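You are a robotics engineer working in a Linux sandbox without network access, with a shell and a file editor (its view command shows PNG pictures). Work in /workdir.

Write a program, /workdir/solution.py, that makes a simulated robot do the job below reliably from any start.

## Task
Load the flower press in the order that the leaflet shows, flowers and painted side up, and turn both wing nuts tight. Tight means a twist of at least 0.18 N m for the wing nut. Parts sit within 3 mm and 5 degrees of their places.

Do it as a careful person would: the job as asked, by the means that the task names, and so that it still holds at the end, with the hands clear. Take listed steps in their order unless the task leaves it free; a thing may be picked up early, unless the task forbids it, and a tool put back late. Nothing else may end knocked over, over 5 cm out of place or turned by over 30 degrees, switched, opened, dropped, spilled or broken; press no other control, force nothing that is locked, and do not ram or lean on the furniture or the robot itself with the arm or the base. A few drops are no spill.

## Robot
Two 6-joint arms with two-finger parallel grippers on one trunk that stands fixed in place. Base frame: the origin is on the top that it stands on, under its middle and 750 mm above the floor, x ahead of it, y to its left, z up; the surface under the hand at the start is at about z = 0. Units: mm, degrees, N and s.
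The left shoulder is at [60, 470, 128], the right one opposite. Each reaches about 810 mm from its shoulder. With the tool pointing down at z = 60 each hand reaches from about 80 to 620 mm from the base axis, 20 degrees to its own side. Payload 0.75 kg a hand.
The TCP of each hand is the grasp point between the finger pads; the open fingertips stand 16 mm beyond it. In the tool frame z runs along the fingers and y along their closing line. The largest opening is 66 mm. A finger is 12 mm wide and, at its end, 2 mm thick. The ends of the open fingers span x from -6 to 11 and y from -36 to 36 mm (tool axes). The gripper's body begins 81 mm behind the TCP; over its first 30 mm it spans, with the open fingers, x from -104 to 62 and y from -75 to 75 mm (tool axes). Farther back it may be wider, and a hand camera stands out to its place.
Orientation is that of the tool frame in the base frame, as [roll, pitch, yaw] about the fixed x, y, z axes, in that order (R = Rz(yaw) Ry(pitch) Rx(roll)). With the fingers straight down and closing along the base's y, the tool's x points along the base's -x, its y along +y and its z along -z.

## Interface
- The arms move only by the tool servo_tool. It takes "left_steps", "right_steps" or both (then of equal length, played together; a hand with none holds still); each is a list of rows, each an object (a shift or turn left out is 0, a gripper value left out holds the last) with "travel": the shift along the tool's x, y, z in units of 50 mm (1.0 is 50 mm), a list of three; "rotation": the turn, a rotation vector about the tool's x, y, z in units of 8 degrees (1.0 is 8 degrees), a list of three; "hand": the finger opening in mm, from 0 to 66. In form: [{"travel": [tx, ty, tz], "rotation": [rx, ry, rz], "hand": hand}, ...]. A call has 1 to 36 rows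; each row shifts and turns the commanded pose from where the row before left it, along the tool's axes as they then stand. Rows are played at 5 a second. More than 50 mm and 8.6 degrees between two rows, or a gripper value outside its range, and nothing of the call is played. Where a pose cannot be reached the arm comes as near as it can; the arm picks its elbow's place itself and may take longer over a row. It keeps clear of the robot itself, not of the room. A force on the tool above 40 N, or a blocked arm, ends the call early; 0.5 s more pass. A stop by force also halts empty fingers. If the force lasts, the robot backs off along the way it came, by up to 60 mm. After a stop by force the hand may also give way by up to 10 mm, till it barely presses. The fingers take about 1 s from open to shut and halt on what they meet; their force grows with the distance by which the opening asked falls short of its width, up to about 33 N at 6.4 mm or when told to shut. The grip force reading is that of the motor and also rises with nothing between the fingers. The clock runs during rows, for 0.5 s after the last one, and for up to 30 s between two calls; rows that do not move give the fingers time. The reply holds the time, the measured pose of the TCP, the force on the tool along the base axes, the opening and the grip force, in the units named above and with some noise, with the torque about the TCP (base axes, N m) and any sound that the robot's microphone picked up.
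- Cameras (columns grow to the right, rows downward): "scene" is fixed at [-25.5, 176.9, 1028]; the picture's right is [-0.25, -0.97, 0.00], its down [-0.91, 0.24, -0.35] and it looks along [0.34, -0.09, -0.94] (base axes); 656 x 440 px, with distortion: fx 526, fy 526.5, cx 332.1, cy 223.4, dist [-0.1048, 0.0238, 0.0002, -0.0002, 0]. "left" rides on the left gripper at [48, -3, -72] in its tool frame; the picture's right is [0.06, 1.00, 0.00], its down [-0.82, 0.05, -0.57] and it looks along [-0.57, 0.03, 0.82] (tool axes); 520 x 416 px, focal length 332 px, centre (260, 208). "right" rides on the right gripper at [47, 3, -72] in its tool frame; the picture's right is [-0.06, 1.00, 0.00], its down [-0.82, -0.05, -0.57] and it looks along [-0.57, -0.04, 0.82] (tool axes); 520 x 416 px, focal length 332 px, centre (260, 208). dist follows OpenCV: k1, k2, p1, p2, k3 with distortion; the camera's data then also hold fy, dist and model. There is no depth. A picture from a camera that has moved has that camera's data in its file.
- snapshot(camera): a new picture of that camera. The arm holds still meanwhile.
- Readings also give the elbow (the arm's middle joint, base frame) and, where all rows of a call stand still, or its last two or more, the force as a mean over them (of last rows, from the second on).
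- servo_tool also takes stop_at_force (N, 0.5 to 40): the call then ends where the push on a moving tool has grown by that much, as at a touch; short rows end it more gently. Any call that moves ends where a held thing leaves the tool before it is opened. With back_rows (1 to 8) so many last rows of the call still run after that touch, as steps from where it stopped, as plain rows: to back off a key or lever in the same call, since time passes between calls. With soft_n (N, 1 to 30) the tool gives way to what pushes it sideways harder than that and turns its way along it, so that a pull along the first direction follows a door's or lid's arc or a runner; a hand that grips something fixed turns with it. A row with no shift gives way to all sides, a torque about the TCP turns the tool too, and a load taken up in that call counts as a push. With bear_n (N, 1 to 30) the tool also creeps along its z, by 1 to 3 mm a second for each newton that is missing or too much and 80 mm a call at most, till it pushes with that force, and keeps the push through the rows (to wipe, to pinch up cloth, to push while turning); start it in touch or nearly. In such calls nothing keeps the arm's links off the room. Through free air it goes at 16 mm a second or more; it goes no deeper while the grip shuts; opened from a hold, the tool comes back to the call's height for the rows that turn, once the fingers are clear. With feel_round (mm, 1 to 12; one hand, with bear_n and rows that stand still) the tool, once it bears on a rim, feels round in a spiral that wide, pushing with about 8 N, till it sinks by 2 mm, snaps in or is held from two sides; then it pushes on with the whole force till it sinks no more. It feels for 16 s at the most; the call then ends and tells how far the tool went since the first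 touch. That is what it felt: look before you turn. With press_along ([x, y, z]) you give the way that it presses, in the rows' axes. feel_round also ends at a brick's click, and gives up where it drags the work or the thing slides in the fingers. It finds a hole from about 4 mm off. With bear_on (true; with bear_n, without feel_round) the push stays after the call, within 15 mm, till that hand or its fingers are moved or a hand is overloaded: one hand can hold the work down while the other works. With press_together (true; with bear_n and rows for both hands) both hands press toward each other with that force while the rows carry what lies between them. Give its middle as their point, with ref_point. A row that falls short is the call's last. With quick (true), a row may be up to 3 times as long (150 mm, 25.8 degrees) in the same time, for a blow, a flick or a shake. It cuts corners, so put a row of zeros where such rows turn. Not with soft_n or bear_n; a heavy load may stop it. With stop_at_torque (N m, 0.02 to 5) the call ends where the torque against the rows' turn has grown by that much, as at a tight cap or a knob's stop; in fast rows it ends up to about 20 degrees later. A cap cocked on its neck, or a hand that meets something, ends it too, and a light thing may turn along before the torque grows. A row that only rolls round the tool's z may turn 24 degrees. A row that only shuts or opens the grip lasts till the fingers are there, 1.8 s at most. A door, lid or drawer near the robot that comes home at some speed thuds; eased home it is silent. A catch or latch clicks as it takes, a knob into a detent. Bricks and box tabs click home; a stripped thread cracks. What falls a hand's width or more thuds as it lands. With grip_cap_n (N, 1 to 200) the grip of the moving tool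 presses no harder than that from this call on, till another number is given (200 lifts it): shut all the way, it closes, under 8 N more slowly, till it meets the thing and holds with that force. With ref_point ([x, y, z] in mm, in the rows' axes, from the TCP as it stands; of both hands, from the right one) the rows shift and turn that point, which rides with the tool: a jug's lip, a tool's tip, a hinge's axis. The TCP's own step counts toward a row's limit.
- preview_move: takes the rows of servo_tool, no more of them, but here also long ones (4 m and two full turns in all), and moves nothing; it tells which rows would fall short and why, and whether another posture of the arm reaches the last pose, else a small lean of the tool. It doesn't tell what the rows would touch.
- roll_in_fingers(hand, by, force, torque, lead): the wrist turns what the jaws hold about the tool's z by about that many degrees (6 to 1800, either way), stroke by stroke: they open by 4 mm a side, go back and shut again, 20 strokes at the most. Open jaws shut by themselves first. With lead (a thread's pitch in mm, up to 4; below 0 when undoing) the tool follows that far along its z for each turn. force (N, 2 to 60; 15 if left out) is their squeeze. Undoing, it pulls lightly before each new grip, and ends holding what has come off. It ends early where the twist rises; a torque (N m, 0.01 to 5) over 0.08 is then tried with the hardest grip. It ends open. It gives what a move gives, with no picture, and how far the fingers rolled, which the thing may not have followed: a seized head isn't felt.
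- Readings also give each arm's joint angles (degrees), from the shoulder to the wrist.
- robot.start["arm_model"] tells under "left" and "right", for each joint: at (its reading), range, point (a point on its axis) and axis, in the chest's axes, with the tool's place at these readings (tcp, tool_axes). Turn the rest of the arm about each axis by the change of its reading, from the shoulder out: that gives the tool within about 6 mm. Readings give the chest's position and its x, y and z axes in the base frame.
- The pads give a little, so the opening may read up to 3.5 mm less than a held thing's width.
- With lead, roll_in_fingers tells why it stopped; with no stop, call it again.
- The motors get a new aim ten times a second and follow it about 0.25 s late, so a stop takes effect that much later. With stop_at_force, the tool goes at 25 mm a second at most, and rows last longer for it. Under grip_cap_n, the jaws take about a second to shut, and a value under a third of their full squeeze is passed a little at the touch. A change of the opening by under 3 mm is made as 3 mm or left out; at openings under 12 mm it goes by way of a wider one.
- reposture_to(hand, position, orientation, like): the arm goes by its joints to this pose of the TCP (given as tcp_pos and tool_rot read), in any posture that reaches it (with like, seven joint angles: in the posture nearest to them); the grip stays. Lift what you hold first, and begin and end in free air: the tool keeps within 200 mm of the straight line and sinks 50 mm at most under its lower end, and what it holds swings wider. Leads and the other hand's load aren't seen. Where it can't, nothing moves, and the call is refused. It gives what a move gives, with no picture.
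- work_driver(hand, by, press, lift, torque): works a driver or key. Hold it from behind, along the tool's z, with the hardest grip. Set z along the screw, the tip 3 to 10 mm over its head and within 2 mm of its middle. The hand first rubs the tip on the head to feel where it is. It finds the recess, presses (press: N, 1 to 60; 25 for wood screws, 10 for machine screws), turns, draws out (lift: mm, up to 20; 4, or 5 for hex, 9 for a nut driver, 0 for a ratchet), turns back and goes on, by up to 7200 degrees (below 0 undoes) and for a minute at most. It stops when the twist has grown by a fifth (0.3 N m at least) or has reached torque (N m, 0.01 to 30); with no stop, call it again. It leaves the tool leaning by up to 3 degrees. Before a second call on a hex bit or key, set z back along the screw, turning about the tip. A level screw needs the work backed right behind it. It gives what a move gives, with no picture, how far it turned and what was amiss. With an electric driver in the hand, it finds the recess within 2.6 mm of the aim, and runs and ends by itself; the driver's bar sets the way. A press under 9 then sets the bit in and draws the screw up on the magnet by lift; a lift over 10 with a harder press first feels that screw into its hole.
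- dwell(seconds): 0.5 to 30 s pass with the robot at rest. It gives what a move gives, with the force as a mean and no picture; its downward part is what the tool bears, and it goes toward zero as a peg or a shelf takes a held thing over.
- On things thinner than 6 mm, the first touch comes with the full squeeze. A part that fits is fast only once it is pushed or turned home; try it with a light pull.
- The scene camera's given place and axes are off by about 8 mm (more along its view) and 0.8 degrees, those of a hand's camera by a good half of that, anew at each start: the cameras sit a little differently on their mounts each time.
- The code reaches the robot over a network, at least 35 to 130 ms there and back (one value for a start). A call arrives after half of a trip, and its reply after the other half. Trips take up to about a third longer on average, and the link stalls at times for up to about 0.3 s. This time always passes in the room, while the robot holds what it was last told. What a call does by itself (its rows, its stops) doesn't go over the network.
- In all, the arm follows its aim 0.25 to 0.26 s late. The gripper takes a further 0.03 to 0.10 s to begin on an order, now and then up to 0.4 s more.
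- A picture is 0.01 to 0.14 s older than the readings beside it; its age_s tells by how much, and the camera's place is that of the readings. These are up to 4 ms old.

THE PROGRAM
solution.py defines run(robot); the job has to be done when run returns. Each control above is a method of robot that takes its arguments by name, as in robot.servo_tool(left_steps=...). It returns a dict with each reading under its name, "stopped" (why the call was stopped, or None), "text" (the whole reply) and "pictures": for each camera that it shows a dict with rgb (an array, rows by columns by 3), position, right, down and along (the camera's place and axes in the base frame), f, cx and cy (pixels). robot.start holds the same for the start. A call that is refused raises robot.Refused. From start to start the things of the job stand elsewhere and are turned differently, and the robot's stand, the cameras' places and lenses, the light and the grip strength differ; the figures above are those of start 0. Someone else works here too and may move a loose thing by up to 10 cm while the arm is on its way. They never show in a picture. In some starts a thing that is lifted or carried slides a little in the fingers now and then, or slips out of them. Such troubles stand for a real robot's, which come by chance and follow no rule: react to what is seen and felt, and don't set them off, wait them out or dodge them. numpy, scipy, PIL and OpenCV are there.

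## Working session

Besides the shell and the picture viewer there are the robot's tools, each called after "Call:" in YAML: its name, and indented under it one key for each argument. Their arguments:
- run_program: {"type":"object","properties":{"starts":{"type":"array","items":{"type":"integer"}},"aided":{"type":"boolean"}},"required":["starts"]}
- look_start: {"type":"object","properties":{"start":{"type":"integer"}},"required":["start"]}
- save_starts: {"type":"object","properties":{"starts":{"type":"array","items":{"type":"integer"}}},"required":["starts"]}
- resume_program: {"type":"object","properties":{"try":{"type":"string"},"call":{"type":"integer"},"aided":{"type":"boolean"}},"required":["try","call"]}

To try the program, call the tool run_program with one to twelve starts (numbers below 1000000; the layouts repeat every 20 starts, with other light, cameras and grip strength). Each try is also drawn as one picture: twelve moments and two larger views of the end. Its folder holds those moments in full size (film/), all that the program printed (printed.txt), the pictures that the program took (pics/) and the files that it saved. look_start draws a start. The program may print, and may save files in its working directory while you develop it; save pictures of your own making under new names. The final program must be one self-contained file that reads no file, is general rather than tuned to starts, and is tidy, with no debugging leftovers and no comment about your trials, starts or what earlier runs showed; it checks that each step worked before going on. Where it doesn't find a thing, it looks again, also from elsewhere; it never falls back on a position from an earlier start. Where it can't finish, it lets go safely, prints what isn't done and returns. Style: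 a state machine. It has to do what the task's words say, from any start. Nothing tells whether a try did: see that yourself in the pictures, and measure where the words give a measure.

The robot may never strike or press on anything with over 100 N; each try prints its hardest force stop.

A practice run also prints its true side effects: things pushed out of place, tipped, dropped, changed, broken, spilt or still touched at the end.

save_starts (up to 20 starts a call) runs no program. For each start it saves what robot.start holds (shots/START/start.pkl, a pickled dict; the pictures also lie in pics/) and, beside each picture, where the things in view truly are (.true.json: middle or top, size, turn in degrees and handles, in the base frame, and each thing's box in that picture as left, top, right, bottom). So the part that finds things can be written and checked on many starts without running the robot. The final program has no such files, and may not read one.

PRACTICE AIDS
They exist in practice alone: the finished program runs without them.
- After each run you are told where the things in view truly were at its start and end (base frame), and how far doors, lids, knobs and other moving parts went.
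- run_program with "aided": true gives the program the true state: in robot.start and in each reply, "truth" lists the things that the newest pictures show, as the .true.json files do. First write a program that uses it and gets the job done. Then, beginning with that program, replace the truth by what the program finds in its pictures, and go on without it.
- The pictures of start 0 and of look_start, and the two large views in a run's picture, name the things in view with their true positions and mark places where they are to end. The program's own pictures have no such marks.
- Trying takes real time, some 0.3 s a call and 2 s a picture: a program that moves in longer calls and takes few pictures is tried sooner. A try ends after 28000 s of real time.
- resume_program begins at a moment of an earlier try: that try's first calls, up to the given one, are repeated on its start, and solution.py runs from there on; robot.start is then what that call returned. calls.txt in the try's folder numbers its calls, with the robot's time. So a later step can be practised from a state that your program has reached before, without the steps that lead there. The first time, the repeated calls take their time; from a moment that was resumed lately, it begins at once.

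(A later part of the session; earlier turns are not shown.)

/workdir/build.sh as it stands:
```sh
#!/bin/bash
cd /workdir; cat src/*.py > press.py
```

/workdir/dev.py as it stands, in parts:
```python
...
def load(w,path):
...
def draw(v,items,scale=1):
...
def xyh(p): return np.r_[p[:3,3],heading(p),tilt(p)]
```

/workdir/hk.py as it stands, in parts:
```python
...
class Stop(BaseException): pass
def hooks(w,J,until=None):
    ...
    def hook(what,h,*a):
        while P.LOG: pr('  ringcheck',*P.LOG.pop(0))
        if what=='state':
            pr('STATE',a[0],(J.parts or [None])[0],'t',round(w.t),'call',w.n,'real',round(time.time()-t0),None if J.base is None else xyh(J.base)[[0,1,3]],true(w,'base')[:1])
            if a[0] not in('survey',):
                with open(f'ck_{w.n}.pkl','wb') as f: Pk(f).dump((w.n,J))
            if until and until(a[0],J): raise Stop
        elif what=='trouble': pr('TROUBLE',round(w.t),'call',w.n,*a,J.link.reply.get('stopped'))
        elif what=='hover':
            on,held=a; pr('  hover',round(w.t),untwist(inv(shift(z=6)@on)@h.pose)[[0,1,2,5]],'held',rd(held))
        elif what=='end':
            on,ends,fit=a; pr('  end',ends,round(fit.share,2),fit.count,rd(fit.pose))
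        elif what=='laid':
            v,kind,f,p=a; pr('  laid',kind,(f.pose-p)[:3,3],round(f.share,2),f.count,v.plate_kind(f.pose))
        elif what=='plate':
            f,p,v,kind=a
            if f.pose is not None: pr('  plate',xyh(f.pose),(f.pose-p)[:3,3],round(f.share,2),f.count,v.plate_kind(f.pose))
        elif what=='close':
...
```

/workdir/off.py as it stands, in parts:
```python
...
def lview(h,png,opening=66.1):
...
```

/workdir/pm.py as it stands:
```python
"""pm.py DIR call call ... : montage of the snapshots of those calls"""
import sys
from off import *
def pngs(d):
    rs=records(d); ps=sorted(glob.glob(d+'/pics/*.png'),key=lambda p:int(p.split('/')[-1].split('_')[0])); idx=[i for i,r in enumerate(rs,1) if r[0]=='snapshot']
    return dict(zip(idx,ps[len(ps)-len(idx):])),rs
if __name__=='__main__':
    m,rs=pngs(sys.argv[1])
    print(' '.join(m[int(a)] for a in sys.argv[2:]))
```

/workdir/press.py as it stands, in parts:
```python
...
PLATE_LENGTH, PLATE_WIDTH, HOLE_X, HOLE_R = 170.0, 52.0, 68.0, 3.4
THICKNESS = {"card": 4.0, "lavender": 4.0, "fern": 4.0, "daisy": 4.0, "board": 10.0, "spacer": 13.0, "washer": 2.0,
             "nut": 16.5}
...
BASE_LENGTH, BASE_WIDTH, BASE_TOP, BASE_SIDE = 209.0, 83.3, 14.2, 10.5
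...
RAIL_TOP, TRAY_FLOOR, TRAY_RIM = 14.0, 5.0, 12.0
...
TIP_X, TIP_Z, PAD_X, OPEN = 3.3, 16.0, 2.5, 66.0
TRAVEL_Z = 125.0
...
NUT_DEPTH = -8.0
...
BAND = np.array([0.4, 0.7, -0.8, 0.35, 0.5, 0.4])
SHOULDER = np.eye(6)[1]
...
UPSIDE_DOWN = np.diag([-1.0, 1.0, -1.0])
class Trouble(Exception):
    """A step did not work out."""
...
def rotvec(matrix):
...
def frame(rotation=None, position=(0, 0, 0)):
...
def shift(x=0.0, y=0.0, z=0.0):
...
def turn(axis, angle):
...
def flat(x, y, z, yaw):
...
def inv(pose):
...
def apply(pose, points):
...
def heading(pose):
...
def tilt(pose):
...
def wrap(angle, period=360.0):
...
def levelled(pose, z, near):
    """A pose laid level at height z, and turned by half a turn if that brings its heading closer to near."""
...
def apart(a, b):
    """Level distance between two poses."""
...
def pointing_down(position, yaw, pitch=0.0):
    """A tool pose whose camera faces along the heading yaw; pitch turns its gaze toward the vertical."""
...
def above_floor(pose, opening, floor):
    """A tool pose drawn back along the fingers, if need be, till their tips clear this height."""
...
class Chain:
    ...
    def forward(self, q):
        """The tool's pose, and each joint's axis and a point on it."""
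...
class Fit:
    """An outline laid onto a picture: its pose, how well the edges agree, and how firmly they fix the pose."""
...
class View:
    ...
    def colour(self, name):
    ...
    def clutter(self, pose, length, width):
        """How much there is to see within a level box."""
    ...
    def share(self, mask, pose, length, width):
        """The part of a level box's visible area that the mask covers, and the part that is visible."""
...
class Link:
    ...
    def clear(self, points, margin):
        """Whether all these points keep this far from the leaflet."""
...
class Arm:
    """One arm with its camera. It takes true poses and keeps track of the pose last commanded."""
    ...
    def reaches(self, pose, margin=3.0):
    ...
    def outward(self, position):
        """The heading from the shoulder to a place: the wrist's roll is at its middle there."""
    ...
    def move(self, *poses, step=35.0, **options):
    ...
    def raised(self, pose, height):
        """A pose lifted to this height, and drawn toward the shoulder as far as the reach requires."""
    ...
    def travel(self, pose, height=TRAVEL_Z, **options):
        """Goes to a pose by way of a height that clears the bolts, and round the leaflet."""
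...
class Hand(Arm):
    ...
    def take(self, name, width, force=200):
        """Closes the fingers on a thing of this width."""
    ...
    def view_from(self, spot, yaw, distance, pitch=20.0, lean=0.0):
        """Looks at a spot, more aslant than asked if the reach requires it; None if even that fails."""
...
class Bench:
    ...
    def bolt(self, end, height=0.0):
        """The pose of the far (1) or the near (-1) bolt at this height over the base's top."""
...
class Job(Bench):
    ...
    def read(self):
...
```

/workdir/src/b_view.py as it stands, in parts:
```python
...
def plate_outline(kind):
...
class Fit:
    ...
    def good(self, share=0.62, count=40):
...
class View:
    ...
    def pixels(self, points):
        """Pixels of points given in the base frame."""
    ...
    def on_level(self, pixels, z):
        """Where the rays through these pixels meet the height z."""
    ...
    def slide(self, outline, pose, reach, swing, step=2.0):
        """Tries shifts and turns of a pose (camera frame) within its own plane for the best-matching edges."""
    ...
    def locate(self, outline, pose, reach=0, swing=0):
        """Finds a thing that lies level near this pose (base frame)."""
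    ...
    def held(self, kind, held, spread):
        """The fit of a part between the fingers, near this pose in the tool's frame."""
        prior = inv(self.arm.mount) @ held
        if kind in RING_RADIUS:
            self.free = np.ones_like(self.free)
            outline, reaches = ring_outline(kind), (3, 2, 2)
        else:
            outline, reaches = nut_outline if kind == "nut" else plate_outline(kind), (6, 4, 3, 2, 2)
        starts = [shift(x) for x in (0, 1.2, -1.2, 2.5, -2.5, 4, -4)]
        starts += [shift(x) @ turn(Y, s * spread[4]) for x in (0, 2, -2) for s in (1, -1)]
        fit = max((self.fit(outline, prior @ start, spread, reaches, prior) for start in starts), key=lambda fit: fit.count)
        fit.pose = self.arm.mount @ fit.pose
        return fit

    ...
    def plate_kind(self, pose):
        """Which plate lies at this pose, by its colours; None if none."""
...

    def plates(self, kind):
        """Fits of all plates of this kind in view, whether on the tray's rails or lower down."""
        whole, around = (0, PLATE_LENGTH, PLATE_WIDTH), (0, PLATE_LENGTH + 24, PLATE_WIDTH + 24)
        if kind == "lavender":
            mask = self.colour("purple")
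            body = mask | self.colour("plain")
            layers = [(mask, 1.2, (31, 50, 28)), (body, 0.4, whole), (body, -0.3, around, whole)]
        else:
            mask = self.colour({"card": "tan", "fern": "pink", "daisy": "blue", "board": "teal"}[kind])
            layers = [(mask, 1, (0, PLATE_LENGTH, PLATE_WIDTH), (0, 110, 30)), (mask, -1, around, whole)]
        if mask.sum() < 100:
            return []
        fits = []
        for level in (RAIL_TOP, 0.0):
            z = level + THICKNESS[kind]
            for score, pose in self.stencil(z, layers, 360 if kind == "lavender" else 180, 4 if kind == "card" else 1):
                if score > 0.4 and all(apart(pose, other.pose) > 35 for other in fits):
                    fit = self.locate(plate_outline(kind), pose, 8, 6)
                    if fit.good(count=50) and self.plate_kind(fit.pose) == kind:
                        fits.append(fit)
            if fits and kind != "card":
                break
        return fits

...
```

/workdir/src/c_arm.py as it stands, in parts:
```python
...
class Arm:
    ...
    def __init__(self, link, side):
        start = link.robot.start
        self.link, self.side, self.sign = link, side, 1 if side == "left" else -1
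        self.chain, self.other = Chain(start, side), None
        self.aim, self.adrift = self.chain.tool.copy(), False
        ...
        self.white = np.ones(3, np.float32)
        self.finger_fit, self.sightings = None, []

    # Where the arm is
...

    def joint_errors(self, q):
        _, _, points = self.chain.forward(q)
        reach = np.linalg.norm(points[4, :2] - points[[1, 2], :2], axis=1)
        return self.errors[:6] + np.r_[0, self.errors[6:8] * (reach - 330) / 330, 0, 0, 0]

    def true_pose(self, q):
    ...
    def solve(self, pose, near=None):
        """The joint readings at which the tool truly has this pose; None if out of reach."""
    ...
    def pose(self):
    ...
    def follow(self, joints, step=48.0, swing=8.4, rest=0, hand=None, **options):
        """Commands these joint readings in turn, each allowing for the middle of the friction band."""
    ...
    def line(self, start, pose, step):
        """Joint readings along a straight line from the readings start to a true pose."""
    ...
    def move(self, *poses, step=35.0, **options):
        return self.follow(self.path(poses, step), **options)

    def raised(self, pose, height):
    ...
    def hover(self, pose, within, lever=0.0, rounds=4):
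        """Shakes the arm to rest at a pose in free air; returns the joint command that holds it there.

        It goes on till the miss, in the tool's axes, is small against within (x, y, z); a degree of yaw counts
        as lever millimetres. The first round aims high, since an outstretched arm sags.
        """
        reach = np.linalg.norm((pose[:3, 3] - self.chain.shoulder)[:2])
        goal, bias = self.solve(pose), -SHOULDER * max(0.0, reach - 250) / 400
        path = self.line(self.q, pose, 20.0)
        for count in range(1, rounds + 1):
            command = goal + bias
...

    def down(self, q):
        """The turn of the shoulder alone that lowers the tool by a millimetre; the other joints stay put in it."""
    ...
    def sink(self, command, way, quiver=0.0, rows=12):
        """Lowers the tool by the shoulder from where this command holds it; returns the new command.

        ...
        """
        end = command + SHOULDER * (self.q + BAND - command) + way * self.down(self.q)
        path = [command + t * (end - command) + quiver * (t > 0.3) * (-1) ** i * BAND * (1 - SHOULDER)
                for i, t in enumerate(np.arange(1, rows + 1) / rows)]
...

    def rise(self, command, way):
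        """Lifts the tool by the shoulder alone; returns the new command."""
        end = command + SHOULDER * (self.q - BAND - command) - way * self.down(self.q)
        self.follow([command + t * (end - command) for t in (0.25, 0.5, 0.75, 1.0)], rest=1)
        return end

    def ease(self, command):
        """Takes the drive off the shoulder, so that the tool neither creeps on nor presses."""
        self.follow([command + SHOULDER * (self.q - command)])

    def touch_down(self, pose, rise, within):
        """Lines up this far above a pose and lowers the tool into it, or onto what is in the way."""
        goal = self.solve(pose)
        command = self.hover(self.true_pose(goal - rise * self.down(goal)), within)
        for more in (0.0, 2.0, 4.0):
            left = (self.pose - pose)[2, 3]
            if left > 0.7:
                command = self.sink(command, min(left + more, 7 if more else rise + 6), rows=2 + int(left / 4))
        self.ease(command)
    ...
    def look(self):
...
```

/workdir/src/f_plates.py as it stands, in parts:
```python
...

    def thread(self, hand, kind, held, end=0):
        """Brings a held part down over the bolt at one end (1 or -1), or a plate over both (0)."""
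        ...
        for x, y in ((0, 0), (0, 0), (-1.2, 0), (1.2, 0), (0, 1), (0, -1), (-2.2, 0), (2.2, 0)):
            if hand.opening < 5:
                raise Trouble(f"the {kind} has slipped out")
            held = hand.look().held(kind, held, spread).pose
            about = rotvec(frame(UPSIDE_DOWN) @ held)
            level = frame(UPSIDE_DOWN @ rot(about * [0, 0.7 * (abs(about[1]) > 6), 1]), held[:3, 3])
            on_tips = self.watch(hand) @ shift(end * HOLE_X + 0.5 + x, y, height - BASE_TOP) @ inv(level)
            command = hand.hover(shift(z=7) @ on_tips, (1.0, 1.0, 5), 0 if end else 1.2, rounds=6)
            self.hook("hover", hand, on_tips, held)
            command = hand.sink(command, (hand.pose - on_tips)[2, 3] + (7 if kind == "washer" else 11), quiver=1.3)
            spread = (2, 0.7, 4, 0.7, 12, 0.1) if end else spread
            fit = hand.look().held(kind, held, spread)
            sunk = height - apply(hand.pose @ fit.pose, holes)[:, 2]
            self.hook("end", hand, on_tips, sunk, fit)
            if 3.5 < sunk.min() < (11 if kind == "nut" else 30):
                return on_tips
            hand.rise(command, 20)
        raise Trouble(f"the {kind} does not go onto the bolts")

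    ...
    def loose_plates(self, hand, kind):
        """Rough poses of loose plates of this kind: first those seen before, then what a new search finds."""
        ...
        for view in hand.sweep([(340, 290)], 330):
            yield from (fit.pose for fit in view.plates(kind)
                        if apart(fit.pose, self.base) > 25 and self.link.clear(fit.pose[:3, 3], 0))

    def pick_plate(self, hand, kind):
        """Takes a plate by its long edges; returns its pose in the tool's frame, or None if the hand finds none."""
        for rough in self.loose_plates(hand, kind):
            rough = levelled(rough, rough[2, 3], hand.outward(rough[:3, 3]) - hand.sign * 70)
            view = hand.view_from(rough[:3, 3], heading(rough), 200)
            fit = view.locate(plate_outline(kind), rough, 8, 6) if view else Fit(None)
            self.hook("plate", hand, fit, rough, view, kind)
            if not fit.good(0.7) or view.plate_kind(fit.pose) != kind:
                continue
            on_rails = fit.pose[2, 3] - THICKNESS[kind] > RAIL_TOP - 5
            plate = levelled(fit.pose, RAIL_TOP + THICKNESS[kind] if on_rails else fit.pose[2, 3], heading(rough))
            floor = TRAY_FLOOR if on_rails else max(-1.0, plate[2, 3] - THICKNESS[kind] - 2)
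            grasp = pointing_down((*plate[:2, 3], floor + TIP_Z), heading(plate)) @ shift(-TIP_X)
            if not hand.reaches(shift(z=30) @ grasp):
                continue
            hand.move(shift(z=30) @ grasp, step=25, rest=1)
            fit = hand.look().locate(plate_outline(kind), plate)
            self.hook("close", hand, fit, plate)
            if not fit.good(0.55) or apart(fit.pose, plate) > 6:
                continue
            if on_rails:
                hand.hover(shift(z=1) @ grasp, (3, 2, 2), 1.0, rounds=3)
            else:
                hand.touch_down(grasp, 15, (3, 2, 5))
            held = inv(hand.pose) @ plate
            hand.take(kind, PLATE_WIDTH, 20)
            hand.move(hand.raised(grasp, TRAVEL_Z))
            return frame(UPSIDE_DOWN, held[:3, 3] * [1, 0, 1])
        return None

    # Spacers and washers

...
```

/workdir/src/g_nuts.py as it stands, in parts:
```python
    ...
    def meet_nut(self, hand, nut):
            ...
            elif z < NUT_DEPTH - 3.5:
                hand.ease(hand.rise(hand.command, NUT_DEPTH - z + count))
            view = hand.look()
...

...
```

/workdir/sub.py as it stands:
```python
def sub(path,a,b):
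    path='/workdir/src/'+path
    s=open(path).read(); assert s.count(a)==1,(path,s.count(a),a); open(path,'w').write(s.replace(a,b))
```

```bash
cd /workdir; cp -r src old/src_043; cat > e1.py <<'E'
from sub import sub
# learned droop
sub('c_arm.py','''        self.finger_fit, self.sightings = None, []
''','''        self.finger_fit, self.sightings, self.sags = None, [], [(1.0, -0.35)]
''')
sub('c_arm.py','''    def joint_errors(self, q):
        _, _, points = self.chain.forward(q)
        reach = np.linalg.norm(points[4, :2] - points[[1, 2], :2], axis=1)
        return self.errors[:6] + np.r_[0, self.errors[6:8] * (reach - 330) / 330, 0, 0, 0]
''','''    def levers(self, q):
        """How much farther out than usual the wrist stands from the shoulder and from the elbow."""
        points = self.chain.forward(q)[2]
        return np.linalg.norm(points[4, :2] - points[[1, 2], :2], axis=1) / 330 - 1

    def joint_errors(self, q):
        return self.errors[:6] + np.r_[0, self.errors[6:8] * self.levers(q), 0, 0, 0]

    def stretch(self, q):
        return max(0.0, self.levers(q)[0] / 0.58)

    def lead(self, q, way):
        """How far its command leads the shoulder on the way down (1), on the way up (-1) or at rest (0)."""
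        stretches, sags = np.array(self.sags).T
        return way * BAND[1] + self.stretch(q) * (stretches @ sags / (stretches @ stretches) + 0.15 * way)
''')
sub('c_arm.py','''        return self.follow(self.path(poses, step), **options)
''','''        """Moves straight through these poses, and learns from it how far the outstretched arm sags."""
        path = [self.q] + self.path(poses, step)
        stopped, swing = self.follow(path[1:], **options), (path[-1] - path[-2])[1]
        if abs(swing) > 1.6 and not self.adrift:
            self.sags.append((self.stretch(self.q), (path[-1] - self.q - np.sign(swing) * BAND)[1]))
        return stopped
''')
sub('c_arm.py','''        as lever millimetres. The first round aims high, since an outstretched arm sags.
        """
        reach = np.linalg.norm((pose[:3, 3] - self.chain.shoulder)[:2])
        goal, bias = self.solve(pose), -SHOULDER * max(0.0, reach - 250) / 400
        path = self.line(self.q, pose, 20.0)
''','''        as lever millimetres. The first round aims a little high.
        """
        path = self.line(self.q, pose, 20.0)
        goal = self.solve(pose)
        bias = SHOULDER * (self.lead(goal, 0) - 0.15 - 0.15 * self.stretch(goal))
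''')
sub('c_arm.py','''        end = command + SHOULDER * (self.q + BAND - command) + way * self.down(self.q)
''','''        end = command + SHOULDER * (self.q + self.lead(self.q, 1) - command) + way * self.down(self.q)
''')
sub('c_arm.py','''        end = command + SHOULDER * (self.q - BAND - command) - way * self.down(self.q)
''','''        end = command + SHOULDER * (self.q + self.lead(self.q, -1) - command) - way * self.down(self.q)
''')
sub('c_arm.py','''        self.follow([command + SHOULDER * (self.q - command)])

    def touch_down(self, pose, rise, within):
        """Lines up this far above a pose and lowers the tool into it, or onto what is in the way."""
        goal = self.solve(pose)
        command = self.hover(self.true_pose(goal - rise * self.down(goal)), within)
        for more in (0.0, 2.0, 4.0):
            left = (self.pose - pose)[2, 3]
            if left > 0.7:
''','''        self.follow([command + SHOULDER * (self.q + self.lead(self.q, 0) - command)])

    def over(self, pose, height):
        """The pose from which the tool sinks by this height into the given one."""
        goal = self.solve(pose)
        if goal is None:
            raise Trouble(f"the {self.side} hand cannot reach {np.round(pose[:3, 3])}")
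        return self.true_pose(goal - height * self.down(goal))

    def touch_down(self, pose, rise, within):
        """Lines up this far above a pose and lowers the tool into it, or onto what is in the way."""
        command = self.hover(self.over(pose, rise), within)
        for more in (0.0, 2.0, 4.0):
            left = (self.pose - pose)[2, 3]
            if left > 0.7 and (not more or self.link.reply[self.side + "_wrist_force"][2] < 13):
''')
sub('g_nuts.py','''hand.ease(hand.rise(hand.command, NUT_DEPTH - z + count))''','''hand.ease(hand.rise(hand.command, NUT_DEPTH - z + 2 * count))''')
# threading
sub('f_plates.py','''            if hand.opening < 5:
                raise Trouble(f"the {kind} has slipped out")
            held = hand.look().held(kind, held, spread).pose
''','''            held = self.in_fingers(hand, kind, held, spread)
''')
sub('f_plates.py','''shift(end * HOLE_X + 0.5 + x, y, height - BASE_TOP) @ inv(level)
            command = hand.hover(shift(z=7) @ on_tips, (1.0, 1.0, 5), 0 if end else 1.2, rounds=6)
            self.hook("hover", hand, on_tips, held)
            command = hand.sink(command, (hand.pose - on_tips)[2, 3] + (7 if kind == "washer" else 11), quiver=1.3)
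            spread = (2, 0.7, 4, 0.7, 12, 0.1) if end else spread
            fit = hand.look().held(kind, held, spread)
            sunk = height - apply(hand.pose @ fit.pose, holes)[:, 2]
            self.hook("end", hand, on_tips, sunk, fit)
            if 3.5 < sunk.min() < (11 if kind == "nut" else 30):
                return on_tips
            hand.rise(command, 20)
''','''shift(end * HOLE_X + 0.3 + x, y, height - BASE_TOP) @ inv(level)
            command = hand.hover(hand.over(on_tips, 7), (1.0, 1.0, 5), 0 if end else 1.2, rounds=6)
            self.hook("hover", hand, on_tips, held)
            width, push = hand.opening, 4.0 if kind == "washer" else 5.0
            command = hand.sink(command, (hand.pose - on_tips)[2, 3] + push, quiver=1.3)
            self.hook("sunk", hand, (on_tips - hand.pose)[2, 3], hand.link.reply[hand.side + "_wrist_force"])
            command = hand.sink(command, push, quiver=1.3, rows=8)
            self.hook("sunk", hand, (on_tips - hand.pose)[2, 3], hand.link.reply[hand.side + "_wrist_force"])
            spread = (2, 0.7, 4, 0.7, 12, 0.1) if end else (3, 0.7, 4, 3, 3, 0.7)
            fit = hand.look().held(kind, held, spread)
            sunk = height - apply(hand.pose @ fit.pose, holes)[:, 2]
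            self.hook("end", hand, on_tips, sunk, fit)
            if fit.good(0.55, 20) and 3.5 < sunk.min() < (11 if kind == "nut" else 30) and hand.opening > width - 4:
                return on_tips
            hand.rise(command, 20)
''')
sub('f_plates.py','''    def thread(self''','''    def in_fingers(self, hand, kind, held, spread):
        """The pose in the tool's frame of a part that was last seen held in this pose."""
        if hand.opening < 5:
            raise Trouble(f"the {kind} has slipped out")
        fit = hand.look().held(kind, held, spread)
        self.hook("grasp", hand, round(fit.share, 2), fit.count, fit.pose[:3, 3], hand.opening)
        if not fit.good(0.5, 20) or abs(fit.pose[2, 1]) > 0.12:
            raise Trouble(f"the {kind} sits askew in the fingers")
        return fit.pose

    def thread(self''')
sub('b_view.py','''        starts = [shift(x) for x in (0, 1.2, -1.2, 2.5, -2.5, 4, -4)]
        starts += [shift(x) @ turn(Y, s * spread[4]) for x in (0, 2, -2) for s in (1, -1)]
        fit = max((self.fit(outline, prior @ start, spread, reaches, prior) for start in starts), key=lambda fit: fit.count)
        fit.pose = self.arm.mount @ fit.pose
''','''        near = [shift(x) for x in (0, 1.2, -1.2, 2.5, -2.5, 4, -4)]
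        near += [shift(x) @ turn(Y, s * spread[4]) for x in (0, 2, -2) for s in (1, -1)]
        fit = max((self.fit(outline, prior @ start, spread, reaches, prior) for start in near), key=lambda fit: fit.count)
        if not fit.good(0.6, 20):
            slid = itertools.product((-6, -3, 0, 3, 6), (-9, -6, -3, 0, 3, 6, 9), (-20, -10, 0, 10, 20))
            fits = [self.fit(outline, prior @ shift(x, 0, z) @ turn(Y, pitch), spread, reaches) for x, z, pitch in slid]
            fit = max([fit] + [other for other in fits if other.good(0.7, 20)], key=lambda fit: fit.count)
        fit.pose = self.arm.mount @ fit.pose
''')
E
python3 e1.py && ./build.sh && cat > t43.py <<'E'
from off import *
from pm import pngs
d='runs/043_start27'; m,rs=pngs(d)
J=load(None,d+'/ck_137.pkl'); h=J.right
held=frame(UPSIDE_DOWN,(2,0,4.7))
for c,sp in ((148,(3,.7,4,.5,3,.7)),(148,(3,.7,4,3,3,.7)),(157,(3,.7,4,3,3,.7))):
    v=lview(h,m[c],rs[c-1][2].get('right_gripper_width',51.2 if c==148 else 45.2))
    t=time.time(); f=v.held('fern',held,sp); print(c,v.opening,f.share,f.count,f.pose[:3,3],rotvec(frame(UPSIDE_DOWN)@f.pose),time.time()-t)
E
python3 t43.py
```

```text
148 51.2 0.9285714285714286 78.0 [ 1.96 -0.07  4.76] [-0.08  0.33 -0.1 ] 0.1006920337677002
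148 51.2 0.9285714285714286 78.0 [ 1.96 -0.07  4.75] [-0.15  0.33 -0.1 ] 0.09761571884155273
157 45.2 0.43037974683544306 34.0 [3.77 0.08 5.22] [-1.83 -1.55  0.2 ] 1.3863317966461182
```

```bash
cd /workdir; cat > e2.py <<'E'
from sub import sub
sub('f_plates.py','''        if not fit.good(0.5, 20) or abs(fit.pose[2, 1]) > 0.12:''','''        if not fit.good(0.5, 20):''')
sub('b_view.py','''    def plates(self, kind):
        """Fits of all plates of this kind in view, whether on the tray's rails or lower down."""
''','''    def leaning_plate(self, kind, pose):
        """The best fit of a plate that is seen near this pose but need not lie level."""
        outline, camera, fits = plate_outline(kind), self.camera, []
        for roll, pitch in itertools.product(range(-36, 37, 12), range(-16, 17, 8)):
            lean = turn(Y, pitch) @ turn(X, roll)
            z = max(pose[2, 3], THICKNESS[kind] + abs(lean[2, :2]) @ (PLATE_LENGTH, PLATE_WIDTH) / 2)
            start = inv(camera) @ flat(*self.on_level(self.pixels(pose[:3, 3]), z), heading(pose)) @ lean
            fits.append(self.fit(outline, self.slide(outline, start, 10, 6), (8, 8, 12, 6, 4, 6), (9, 6, 4, 3, 2, 2)))
        fit = max(fits, key=lambda fit: fit.count)
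        fit.pose = camera @ fit.pose
        return fit

    def plates(self, kind, leaning=False):
        """Fits of all plates of this kind in view: on the tray's rails, lower down or, if asked for, leaning."""
''')
sub('b_view.py','''                    fit = self.locate(plate_outline(kind), pose, 8, 6)
                    if fit.good(count=50) and''','''                    fit = self.locate(plate_outline(kind), pose, 8, 6)
                    if leaning and not fit.good(count=50):
                        fit = self.leaning_plate(kind, pose)
                    if fit.good(count=50) and''')
sub('f_plates.py','''for fit in view.plates(kind)
                        if apart(fit.pose, self.base) > 25 and self.link.clear(fit.pose[:3, 3], 0))
''','''for fit in view.plates(kind, leaning=True)
                        if (apart(fit.pose, self.base) > 12 or tilt(fit.pose) > 8) and self.link.clear(fit.pose[:3, 3], 0))

    def plate_grasp(self, kind, plate):
        """Where a plate lies, the tool pose that takes it by its long edges, and whether that is on the tray's rails."""
        if tilt(plate) < 2 and abs(plate[2, 3] - THICKNESS[kind] - RAIL_TOP) < 3:
            plate = levelled(plate, RAIL_TOP + THICKNESS[kind], heading(plate))
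            return plate, plate @ frame(UPSIDE_DOWN, (TIP_X, 0, TRAY_FLOOR + TIP_Z - plate[2, 3])), True
        return plate, above_floor(plate @ frame(UPSIDE_DOWN, (TIP_X, 0, TIP_Z - THICKNESS[kind] - 3)), 58, -1.0), False
''')
s=open('src/f_plates.py').read()
a=s.index('    def pick_plate'); b=s.index('    # Spacers and washers')
s=s[:a]+'''    def pick_plate(self, hand, kind):
        """Takes a plate by its long edges; returns its pose in the tool's frame, or None if the hand finds none."""
        for rough in self.loose_plates(hand, kind):
            rough = rough @ turn(Z, 180 * (abs(wrap(heading(rough) - hand.outward(rough[:3, 3]) + hand.sign * 70)) > 90))
            view = hand.view_from(rough[:3, 3], heading(rough), 200)
            if view is None:
                continue
            fit = view.locate(plate_outline(kind), rough, 8, 6)
            if not fit.good(0.7) or tilt(rough) > 2:
                fit = view.leaning_plate(kind, rough)
            self.hook("plate", hand, fit, rough, view, kind)
            plate, grasp, on_rails = self.plate_grasp(kind, fit.pose)
            if not fit.good(0.7) or view.plate_kind(fit.pose) != kind or not hand.reaches(shift(z=30) @ grasp):
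                continue
            hand.travel(shift(z=30) @ grasp, height=0 if on_rails else TRAVEL_Z, step=25, rest=1)
            fit = hand.look().locate(plate_outline(kind), plate)
            self.hook("close", hand, fit, plate)
            if not fit.good(0.55) or apart(fit.pose, plate) > 6:
                continue
            if on_rails:
                hand.hover(shift(z=1) @ grasp, (3, 2, 2), 1.0, rounds=3)
            else:
                hand.touch_down(grasp, 12, (3, 2, 5))
            held = inv(hand.pose) @ plate
            hand.take(kind, PLATE_WIDTH, 20)
            hand.move(hand.raised(grasp, TRAVEL_Z))
            return frame(UPSIDE_DOWN, held[:3, 3] * [1, 0, 1])
        return None

'''+s[b:]
open('src/f_plates.py','w').write(s)
E
python3 e2.py && ./build.sh && cat > t44.py <<'E'
from off import *
from pm import pngs
d='runs/043_start27'; m,rs=pngs(d)
J=load(None,d+'/ck_181.pkl')
ims=[]
for c in [c for c in m if 182<=c<=225]:
    side=rs[c-1][1]['camera']; h=getattr(J,side)
    v=lview(h,m[c]); t=time.time()
    fs=v.plates('fern',True)
    print(c,side,[(xyh(f.pose),round(f.share,2),f.count) for f in fs],round(time.time()-t,1))
    if fs and len(ims)<4: cv2.imwrite(f'v/l{len(ims)}.png',draw(v,[(plate_outline('fern'),inv(v.camera)@fs[0].pose)])); ims.append(1)
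p=flat(267,-60,18,30); print(np.abs(J.plate_grasp('card',p)[1]-pointing_down((267,-60,21),30)@shift(-TIP_X)).max())
E
python3 t44.py; grep -h "^  plate" runs/043*/out.txt | cut -c1-60 | head -14
```

```text
183 right [] 0.8
185 right [(array([266.79, -58.93,  17.76,  -0.41,   0.02]), np.float64(0.63), np.float64(81.0))] 0.4
187 right [(array([267.33, -59.51,  16.98,  -0.61,  32.76]), np.float64(1.0), np.float64(123.0))] 1.1
189 right [(array([265.93, -59.6 ,  16.15,  -0.55,  29.29]), np.float64(1.0), np.float64(144.0))] 1.2
191 right [] 1.6
193 right [] 0.7
195 right [] 1.6
197 right [] 0.7
199 right [(array([267.9 , -59.03,  15.31,  -1.36,  34.29]), np.float64(0.95), np.float64(53.0))] 0.8
201 right [(array([266.28, -59.22,  17.64,  -0.48,   0.02]), np.float64(0.64), np.float64(89.0))] 0.4
203 right [(array([267.21, -59.8 ,  16.32,  -0.61,  32.49]), np.float64(1.0), np.float64(112.0))] 0.9
207 left [] 0.0
209 left [] 0.7
211 left [] 0.7
213 left [] 0.7
215 left [] 0.0
217 left [] 0.0
219 left [] 0.0
221 left [(array([244.34, -59.29,  16.84,  -0.4 ,  32.55]), np.float64(0.83), np.float64(57.0))] 0.8
223 left [] 0.7
0.0
  plate [227.57 214.43  18.1  -89.03   0.01] [-0.56 -0.85  0
  plate [ 393.23 -293.4    18.5    88.26    0.1 ] [0.83 1.09
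  plate [301.88 213.68  18.25 -90.01   0.03] [-0.22 -0.66  0
  plate [ 242.92 -292.99   18.74   89.18    0.03] [ 0.28 -0.
  plate [377.9  213.32  18.39 -91.02   0.02] [-0.37 -0.02  0
  plate [ 317.08 -293.63   19.06   90.2     0.03] [ 0.52 -0.
  plate [452.32 213.47  18.41 -91.97   0.02] [-0.47  1.2   0
  plate [ 467.32 -295.35   24.86   89.32    0.03] [1.4  0.24
  plate [237.57 221.34  18.32 -89.37   0.03] [-0.63 -0.82  0
  plate [ 402.39 -298.05   18.87   86.01    0.04] [0.14 0.28
  plate [312.57 223.69  18.16 -90.88   0.04] [0.45 2.69 0.16
  plate [ 252.44 -291.03   18.12   86.84    0.03] [-0.09 -0.
  plate [267.39 -59.78  17.55 179.43   0.  ] [ 0.62 -0.86 -0
  plate [267.33 -60.2   17.32 179.41   0.02] [ 1.06 -0.99 -0
```

```bash
cd /workdir; python3 - <<'E'
from sub import sub
sub('f_plates.py','''            if not fit.good(0.7) or tilt(rough) > 2:
                fit = view.leaning_plate(kind, rough)
''','''            if not fit.good(0.85):
                fit = max(fit, view.leaning_plate(kind, rough), key=lambda fit: fit.count)
''')
E
./build.sh; grep -n "STATE" runs/043_start21/out.txt | cut -c1-70 | sed -n 5,14p; python3 - <<'E'
import sys; sys.path.insert(0,'/workdir')
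from pm import *
m,rs=pngs('runs/043_start21'); print([ (c,rs[c-1][1]['camera']) for c in m if 85<c<240])
E
```

```text
8:STATE fit_part ('card', 0) t 161 call 77 real 140 [276.7   -0.53  -5
14:STATE fit_part ('lavender', 0) t 191 call 95 real 171 [276.49   0.5
20:STATE fit_part ('card', 0) t 232 call 116 real 215 [277.34  -1.08  
26:STATE fit_part ('fern', 0) t 265 call 135 real 248 [277.01   0.09  
32:STATE fit_part ('card', 0) t 298 call 154 real 288 [277.62  -0.77  
38:STATE fit_part ('daisy', 0) t 338 call 175 real 334 [277.59   1.31 
44:STATE fit_part ('card', 0) t 372 call 194 real 377 [277.93   0.06  
50:STATE fit_part ('board', 0) t 413 call 215 real 431 [278.44   1.26 
56:STATE fit_part ('spacer', 1) t 457 call 237 real 480 [278.41   0.66
62:STATE fit_part ('spacer', -1) t 502 call 262 real 531 [278.38   1.1
[(87, 'left'), (88, 'right'), (91, 'left'), (95, 'left'), (98, 'right'), (100, 'right'), (106, 'right'), (107, 'left'), (112, 'right'), (116, 'right'), (119, 'left'), (121, 'left'), (127, 'left'), (128, 'right'), (131, 'left'), (135, 'left'), (138, 'right'), (140, 'right'), (145, 'right'), (146, 'left'), (150, 'right'), (154, 'right'), (157, 'left'), (159, 'left'), (165, 'left'), (166, 'right'), (171, 'left'), (175, 'left'), (178, 'right'), (180, 'right'), (186, 'right'), (187, 'left'), (190, 'right'), (194, 'right'), (197, 'left'), (199, 'left'), (206, 'left'), (207, 'right'), (211, 'left'), (215, 'left'), (218, 'right'), (220, 'right'), (226, 'right'), (227, 'left'), (233, 'right'), (237, 'right')]
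```

```bash
cd /workdir; python3 mont.py $(python3 pm.py runs/043_start21 98 178 218 116 194 237) -o v/m.png -c 3 -s 0.6
```

```text
(no output)
```

View /workdir/v/m.png

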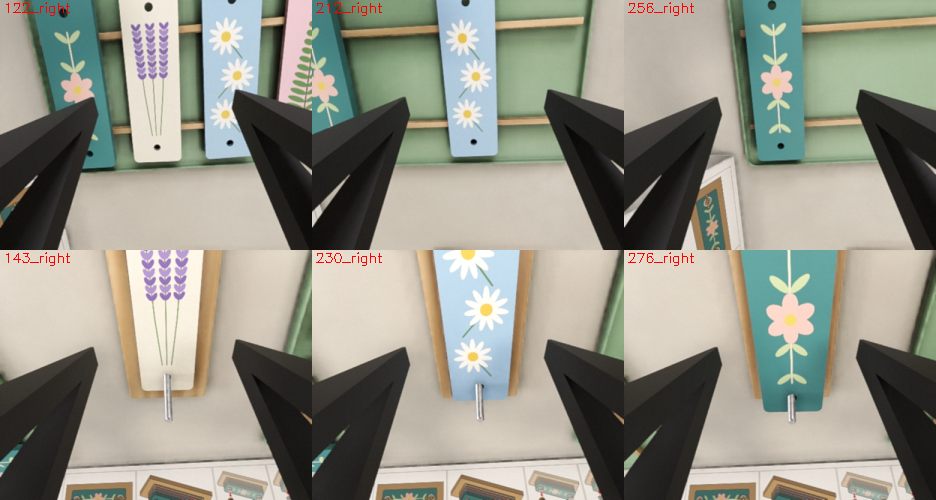

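```bash
cd /workdir; cat > t45.py <<'E'
from off import *
from pm import pngs
for d,ck,cs in (('runs/043_start21','ck_95.pkl',(98,138,178,218,116,154,194,237,119)),('runs/043_start27','ck_181.pkl',(185,187,189,203,140))):
    m,rs=pngs(d); J=load(None,d+'/'+ck)
    for c in cs:
        side=rs[c-1][1]['camera']; h=getattr(J,side); v=lview(h,m[c])
        out=[]
        for k in ('fern','daisy','board','lavender','card'):
            fs=v.plates(k,True)
            if not fs:
                p=J.bolt(0,20); 
                if v.plate_kind(p)==k: fs=[Fit(p)]
            for f in fs:
                if v.share(v.free,f.pose,100,24)[1]>.9: out.append((k,round(float(v.clutter(f.pose,100,24)),2),round(v.share(v.colour({"card": "tan", "fern": "pink", "daisy": "blue", "board": "teal","lavender":"plain"}[k]),f.pose,100,24)[0],2)))
        print(c,out)
E
python3 t45.py
```

```text
98 [('lavender', 1.96, np.float64(0.56))]
138 [('fern', 3.29, np.float64(0.25))]
178 [('daisy', 1.29, np.float64(0.53))]
218 [('board', 1.47, np.float64(0.49))]
116 []
154 []
194 []
237 []
119 [('card', 0.15, np.float64(1.0))]
185 []
187 [('fern', 0.11, np.float64(0.63)), ('card', 0.13, np.float64(1.0))]
189 [('fern', 0.09, np.float64(1.0)), ('daisy', 1.11, np.float64(0.53)), ('card', 0.23, np.float64(0.94))]
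203 [('fern', 0.11, np.float64(0.57)), ('card', 0.13, np.float64(1.0))]
140 [('fern', 3.37, np.float64(0.33)), ('daisy', 1.31, np.float64(0.53))]
```

```bash
cd /workdir; python3 - <<'E'
from sub import sub
sub('f_plates.py','''            hand.travel(shift(z=30) @ grasp, height=0 if''','''            if kind != "card" and view.clutter(fit.pose, 100, 24) < 0.5:
                raise Trouble(f"the {kind} lies face down")
            hand.travel(shift(z=30) @ grasp, height=0 if''')
E
./build.sh; python3 -m pyflakes press.py 2>/dev/null | head; sed -i "s/untwist(inv(shift(z=6)@on)@h.pose)\[\[0,1,2,5\]\]/untwist(inv(h.over(on,7))@h.pose)[[0,1,2,5]],'droop',round(h.lead(h.q,0),2)/" hk.py; cat solution.py; python3 -c "import hk"
```

```text
import sys; sys.path.insert(0,'/workdir')
from hk import *
def run(robot):
    go(robot)
```

Call:
run_program:
  starts: [28,29,30,31]
  aided: true

```text
start 28: the program ran to its end; ended at 1243 s after 727 calls; force stops 0; side effects: none; picture: runs/044_start28/film.png
truly, at the start (base frame, mm): flower press base middle [270.0, -50.0, 41.0], turned -148.0 degrees; corrugated card middle [227.0, 222.0, 16.0], turned -81.0 degrees; lavender blotter middle [395.0, -270.0, 16.0], turned -91.0 degrees; corrugated card middle [301.0, 232.0, 16.0], turned -82.0 degrees; fern blotter middle [245.0, -270.0, 16.0], turned -90.0 degrees; corrugated card middle [376.0, 241.0, 16.0], turned -83.0 degrees; daisy blotter middle [319.0, -270.0, 16.0], turned -89.0 degrees; corrugated card middle [449.0, 251.0, 16.0], turned -84.0 degrees; painted top board middle [469.0, -270.0, 19.0], turned -90.0 degrees; bobbin spacer middle [328.0, 390.0, 12.0], turned -39.0 degrees; bobbin spacer middle [332.0, 348.0, 12.0],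 turned -63.0 degrees; wing nut middle [358.0, -415.0, 12.0], turned 44.0 degrees; wing nut middle [573.0, -309.0, 6.0], turned -140.0 degrees; blotter tray middle [357.0, -305.0, 9.0], turned -90.0 degrees; card tray middle [334.0, 271.0, 7.0], turned -83.0 degrees; press leaflet middle [630.0, 0.0, 133.0], turned -90.0 degrees
truly, at the end (base frame, mm): flower press base middle [266.0, -4.0, 41.0], turned -172.0 degrees; corrugated card middle [265.0, -5.0, 18.0], turned 8.0 degrees; lavender blotter middle [267.0, -5.0, 22.0], turned -172.0 degrees; corrugated card middle [265.0, -5.0, 26.0], turned 8.0 degrees; fern blotter middle [267.0, -5.0, 30.0], turned -172.0 degrees; corrugated card middle [265.0, -6.0, 34.0], turned 8.0 degrees; daisy blotter middle [267.0, -5.0, 37.0], turned -172.0 degrees; corrugated card middle [265.0, -5.0, 41.0], turned 8.0 degrees; painted top board middle [265.0, -4.0, 48.0], turned -172.0 degrees; bobbin spacer middle [333.0, 6.0, 73.0], turned 119.0 degrees; bobbin spacer middle [332.0, 5.0, 60.0], turned -56.0 degrees; wing nut middle [358.0, -416.0, 12.0], turned 44.0 degrees; wing nut middle [573.0, -309.0, 6.0], turned -140.0 degrees; card tray middle [342.0, 261.0, 7.0], turned -83.0 degrees; blotter tray middle [360.0, -305.0, 9.0], turned -90.0 degrees; press leaflet middle [630.0, 0.0, 133.0], turned -90.0 degrees
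fit_part: the spacer is not in its place
fit_part: no loose spacer is to be seen
fit_part: no loose spacer is to be seen
fit_part: no loose spacer is to be seen
fit_part: no loose spacer is to be seen
fit_part: no loose spacer is to be seen
fit_part: no loose spacer is to be seen
Not done: fit a spacer, fit a washer, fit a washer, fit a nut, fit a nut, tighten a nut, tighten a nut, tighten a nut, put the press back

start 29: the program ran to its end; ended at 1260 s after 705 calls; force stops 0; side effects: none; picture: runs/044_start29/film.png
truly, at the start (base frame, mm): flower press base middle [295.0, -61.0, 41.0], turned 151.0 degrees; corrugated card middle [243.0, 210.0, 16.0], turned -88.0 degrees; lavender blotter middle [398.0, -297.0, 16.0], turned -92.0 degrees; corrugated card middle [317.0, 210.0, 16.0], turned -89.0 degrees; fern blotter middle [248.0, -295.0, 16.0], turned -91.0 degrees; corrugated card middle [393.0, 211.0, 16.0], turned -90.0 degrees; daisy blotter middle [322.0, -296.0, 16.0], turned -90.0 degrees; corrugated card middle [467.0, 212.0, 16.0], turned -91.0 degrees; painted top board middle [472.0, -298.0, 19.0], turned -91.0 degrees; bobbin spacer middle [294.0, 340.0, 12.0], turned -89.0 degrees; washer middle [248.0, -425.0, 15.0], turned -91.0 degrees; bobbin spacer middle [374.0, 400.0, 7.0], turned 81.0 degrees; washer middle [303.0, -426.0, 15.0], turned -91.0 degrees; wing nut middle [378.0, -425.0, 15.0], turned -11.0 degrees; card tray middle [355.0, 246.0, 7.0], turned -89.0 degrees; blotter tray middle [359.0, -331.0, 9.0], turned -91.0 degrees
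truly, at the end (base frame, mm): flower press base middle [271.0, 1.0, 41.0], turned 176.0 degrees; corrugated card middle [271.0, 1.0, 18.0], turned -5.0 degrees; lavender blotter middle [271.0, 2.0, 22.0], turned 176.0 degrees; corrugated card middle [271.0, 0.0, 26.0], turned -4.0 degrees; fern blotter middle [270.0, 2.0, 30.0], turned 176.0 degrees; corrugated card middle [270.0, 0.0, 34.0], turned -4.0 degrees; daisy blotter middle [270.0, 0.0, 37.0], turned 176.0 degrees; corrugated card middle [270.0, 0.0, 41.0], turned -4.0 degrees; painted top board middle [270.0, 0.0, 48.0], turned 176.0 degrees; bobbin spacer middle [204.0, 6.0, 60.0], turned -46.0 degrees; bobbin spacer middle [340.0, -4.0, 60.0], turned 170.0 degrees; washer middle [246.0, 2.0, 63.0], turned 179.0 degrees; wing nut middle [381.0, -424.0, 15.0], turned -10.0 degrees; wing nut middle [529.0, -442.0, 8.0], turned -161.0 degrees; card tray middle [350.0, 248.0, 7.0], turned -89.0 degrees; blotter tray middle [361.0, -331.0, 9.0], turned -91.0 degrees
fit_part: the spacer was missed
fit_part: the spacer has slipped out
fit_part: the spacer sits askew in the fingers
fit_part: the washer sits askew in the fingers
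fit_part: the washer was missed
fit_part: no loose washer is to be seen
fit_part: no loose washer is to be seen
fit_part: no loose washer is to be seen
fit_part: no loose washer is to be seen
Not done: fit a washer, fit a washer, fit a nut, fit a nut, tighten a nut, tighten a nut, tighten a nut, put the press back

start 30: the program ran to its end; ended at 2238 s after 1314 calls; force stops 0; side effects: none; picture: runs/044_start30/film.png
truly, at the start (base frame, mm): flower press base middle [295.0, -10.0, 41.0], turned -177.0 degrees; corrugated card middle [233.0, 228.0, 16.0], turned -94.0 degrees; lavender blotter middle [395.0, -320.0, 16.0], turned -91.0 degrees; corrugated card middle [307.0, 221.0, 16.0], turned -95.0 degrees; fern blotter middle [245.0, -320.0, 16.0], turned -90.0 degrees; corrugated card middle [383.0, 213.0, 16.0], turned -96.0 degrees; daisy blotter middle [319.0, -320.0, 16.0], turned -89.0 degrees; corrugated card middle [456.0, 206.0, 16.0], turned -97.0 degrees; painted top board middle [469.0, -320.0, 19.0], turned -90.0 degrees; bobbin spacer middle [298.0, 352.0, 12.0], turned -96.0 degrees; washer middle [247.0, -450.0, 15.0], turned -90.0 degrees; bobbin spacer middle [388.0, 370.0, 12.0], turned -41.0 degrees; washer middle [302.0, -450.0, 15.0], turned -90.0 degrees; wing nut middle [377.0, -448.0, 15.0], turned -10.0 degrees; wing nut middle [609.0, -418.0, 6.0], turned 148.0 degrees; card tray middle [348.0, 252.0, 7.0], turned -96.0 degrees
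truly, at the end (base frame, mm): flower press base middle [297.0, 14.0, 41.0], turned -179.0 degrees; corrugated card middle [297.0, 13.0, 18.0], turned 2.0 degrees; lavender blotter middle [297.0, 15.0, 22.0], turned -179.0 degrees; corrugated card middle [297.0, 13.0, 26.0], turned 2.0 degrees; fern blotter middle [297.0, 15.0, 30.0], turned -178.0 degrees; corrugated card middle [297.0, 13.0, 34.0], turned 1.0 degrees; daisy blotter middle [298.0, 15.0, 38.0], turned -178.0 degrees; corrugated card middle [296.0, 14.0, 42.0], turned 1.0 degrees; painted top board middle [296.0, 14.0, 49.0], turned -179.0 degrees; bobbin spacer middle [229.0, 12.0, 60.0], turned -69.0 degrees; washer middle [365.0, 16.0, 68.0], turned -22.0 degrees; bobbin spacer middle [364.0, 16.0, 60.0], turned 51.0 degrees; washer middle [229.0, 11.0, 68.0], turned -54.0 degrees; wing nut middle [229.0, 12.0, 79.0], turned -111.0 degrees; wing nut middle [365.0, 16.0, 79.0], turned -49.0 degrees; card tray middle [348.0, 253.0, 7.0], turned -95.0 degrees
tighten: the wrist was stopped while turning a nut
tighten: a wing nut has left its bolt
fetch_nut: no loose wing nut is to be seen
fit_nut: the base is not where it was
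fetch_nut: the wing nut is not where it was
fit_nut: the base is not where it was
fit_nut: the base is not where it was
Not done: fit a nut, tighten a nut, tighten a nut

start 31: the program ran to its end; ended at 1441 s after 775 calls; force stops 0; side effects: none; picture: runs/044_start31/film.png
truly, at the start (base frame, mm): flower press base middle [269.0, 21.0, 41.0], turned 122.0 degrees; corrugated card middle [216.0, 313.0, 16.0], turned -93.0 degrees; lavender blotter middle [395.0, -220.0, 16.0], turned -91.0 degrees; corrugated card middle [290.0, 307.0, 16.0], turned -94.0 degrees; fern blotter middle [245.0, -220.0, 16.0], turned -90.0 degrees; corrugated card middle [365.0, 301.0, 16.0], turned -95.0 degrees; daisy blotter middle [319.0, -220.0, 16.0], turned -89.0 degrees; corrugated card middle [439.0, 295.0, 16.0], turned -96.0 degrees; painted top board middle [469.0, -220.0, 19.0], turned -90.0 degrees; bobbin spacer middle [340.0, 448.0, 12.0], turned 4.0 degrees; washer middle [247.0, -350.0, 15.0], turned -90.0 degrees; bobbin spacer middle [293.0, 501.0, 7.0], turned 178.0 degrees; washer middle [302.0, -350.0, 15.0], turned -90.0 degrees; wing nut middle [400.0, -400.0, 7.0], turned 180.0 degrees; wing nut middle [420.0, -464.0, 7.0], turned -171.0 degrees; card tray middle [330.0, 339.0, 7.0], turned -95.0 degrees
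truly, at the end (base frame, mm): flower press base middle [280.0, 23.0, 41.0], turned 123.0 degrees; corrugated card middle [278.0, 23.0, 18.0], turned -57.0 degrees; lavender blotter middle [281.0, 23.0, 22.0], turned 123.0 degrees; corrugated card middle [279.0, 22.0, 26.0], turned -57.0 degrees; fern blotter middle [279.0, 24.0, 30.0], turned 123.0 degrees; corrugated card middle [280.0, 22.0, 34.0], turned -57.0 degrees; daisy blotter middle [280.0, 23.0, 38.0], turned 123.0 degrees; corrugated card middle [279.0, 22.0, 42.0], turned -57.0 degrees; painted top board middle [279.0, 22.0, 49.0], turned 123.0 degrees; bobbin spacer middle [317.0, -33.0, 60.0], turned -48.0 degrees; washer middle [317.0, -34.0, 68.0], turned 97.0 degrees; bobbin spacer middle [242.0, 80.0, 60.0], turned 104.0 degrees; washer middle [242.0, 80.0, 68.0], turned -100.0 degrees; wing nut middle [242.0, 80.0, 79.0], turned -179.0 degrees; wing nut middle [317.0, -34.0, 79.0], turned -174.0 degrees; blotter tray middle [357.0, -256.0, 9.0], turned -90.0 degrees
fit_part: the spacer was missed
The press is loaded and tight.
```

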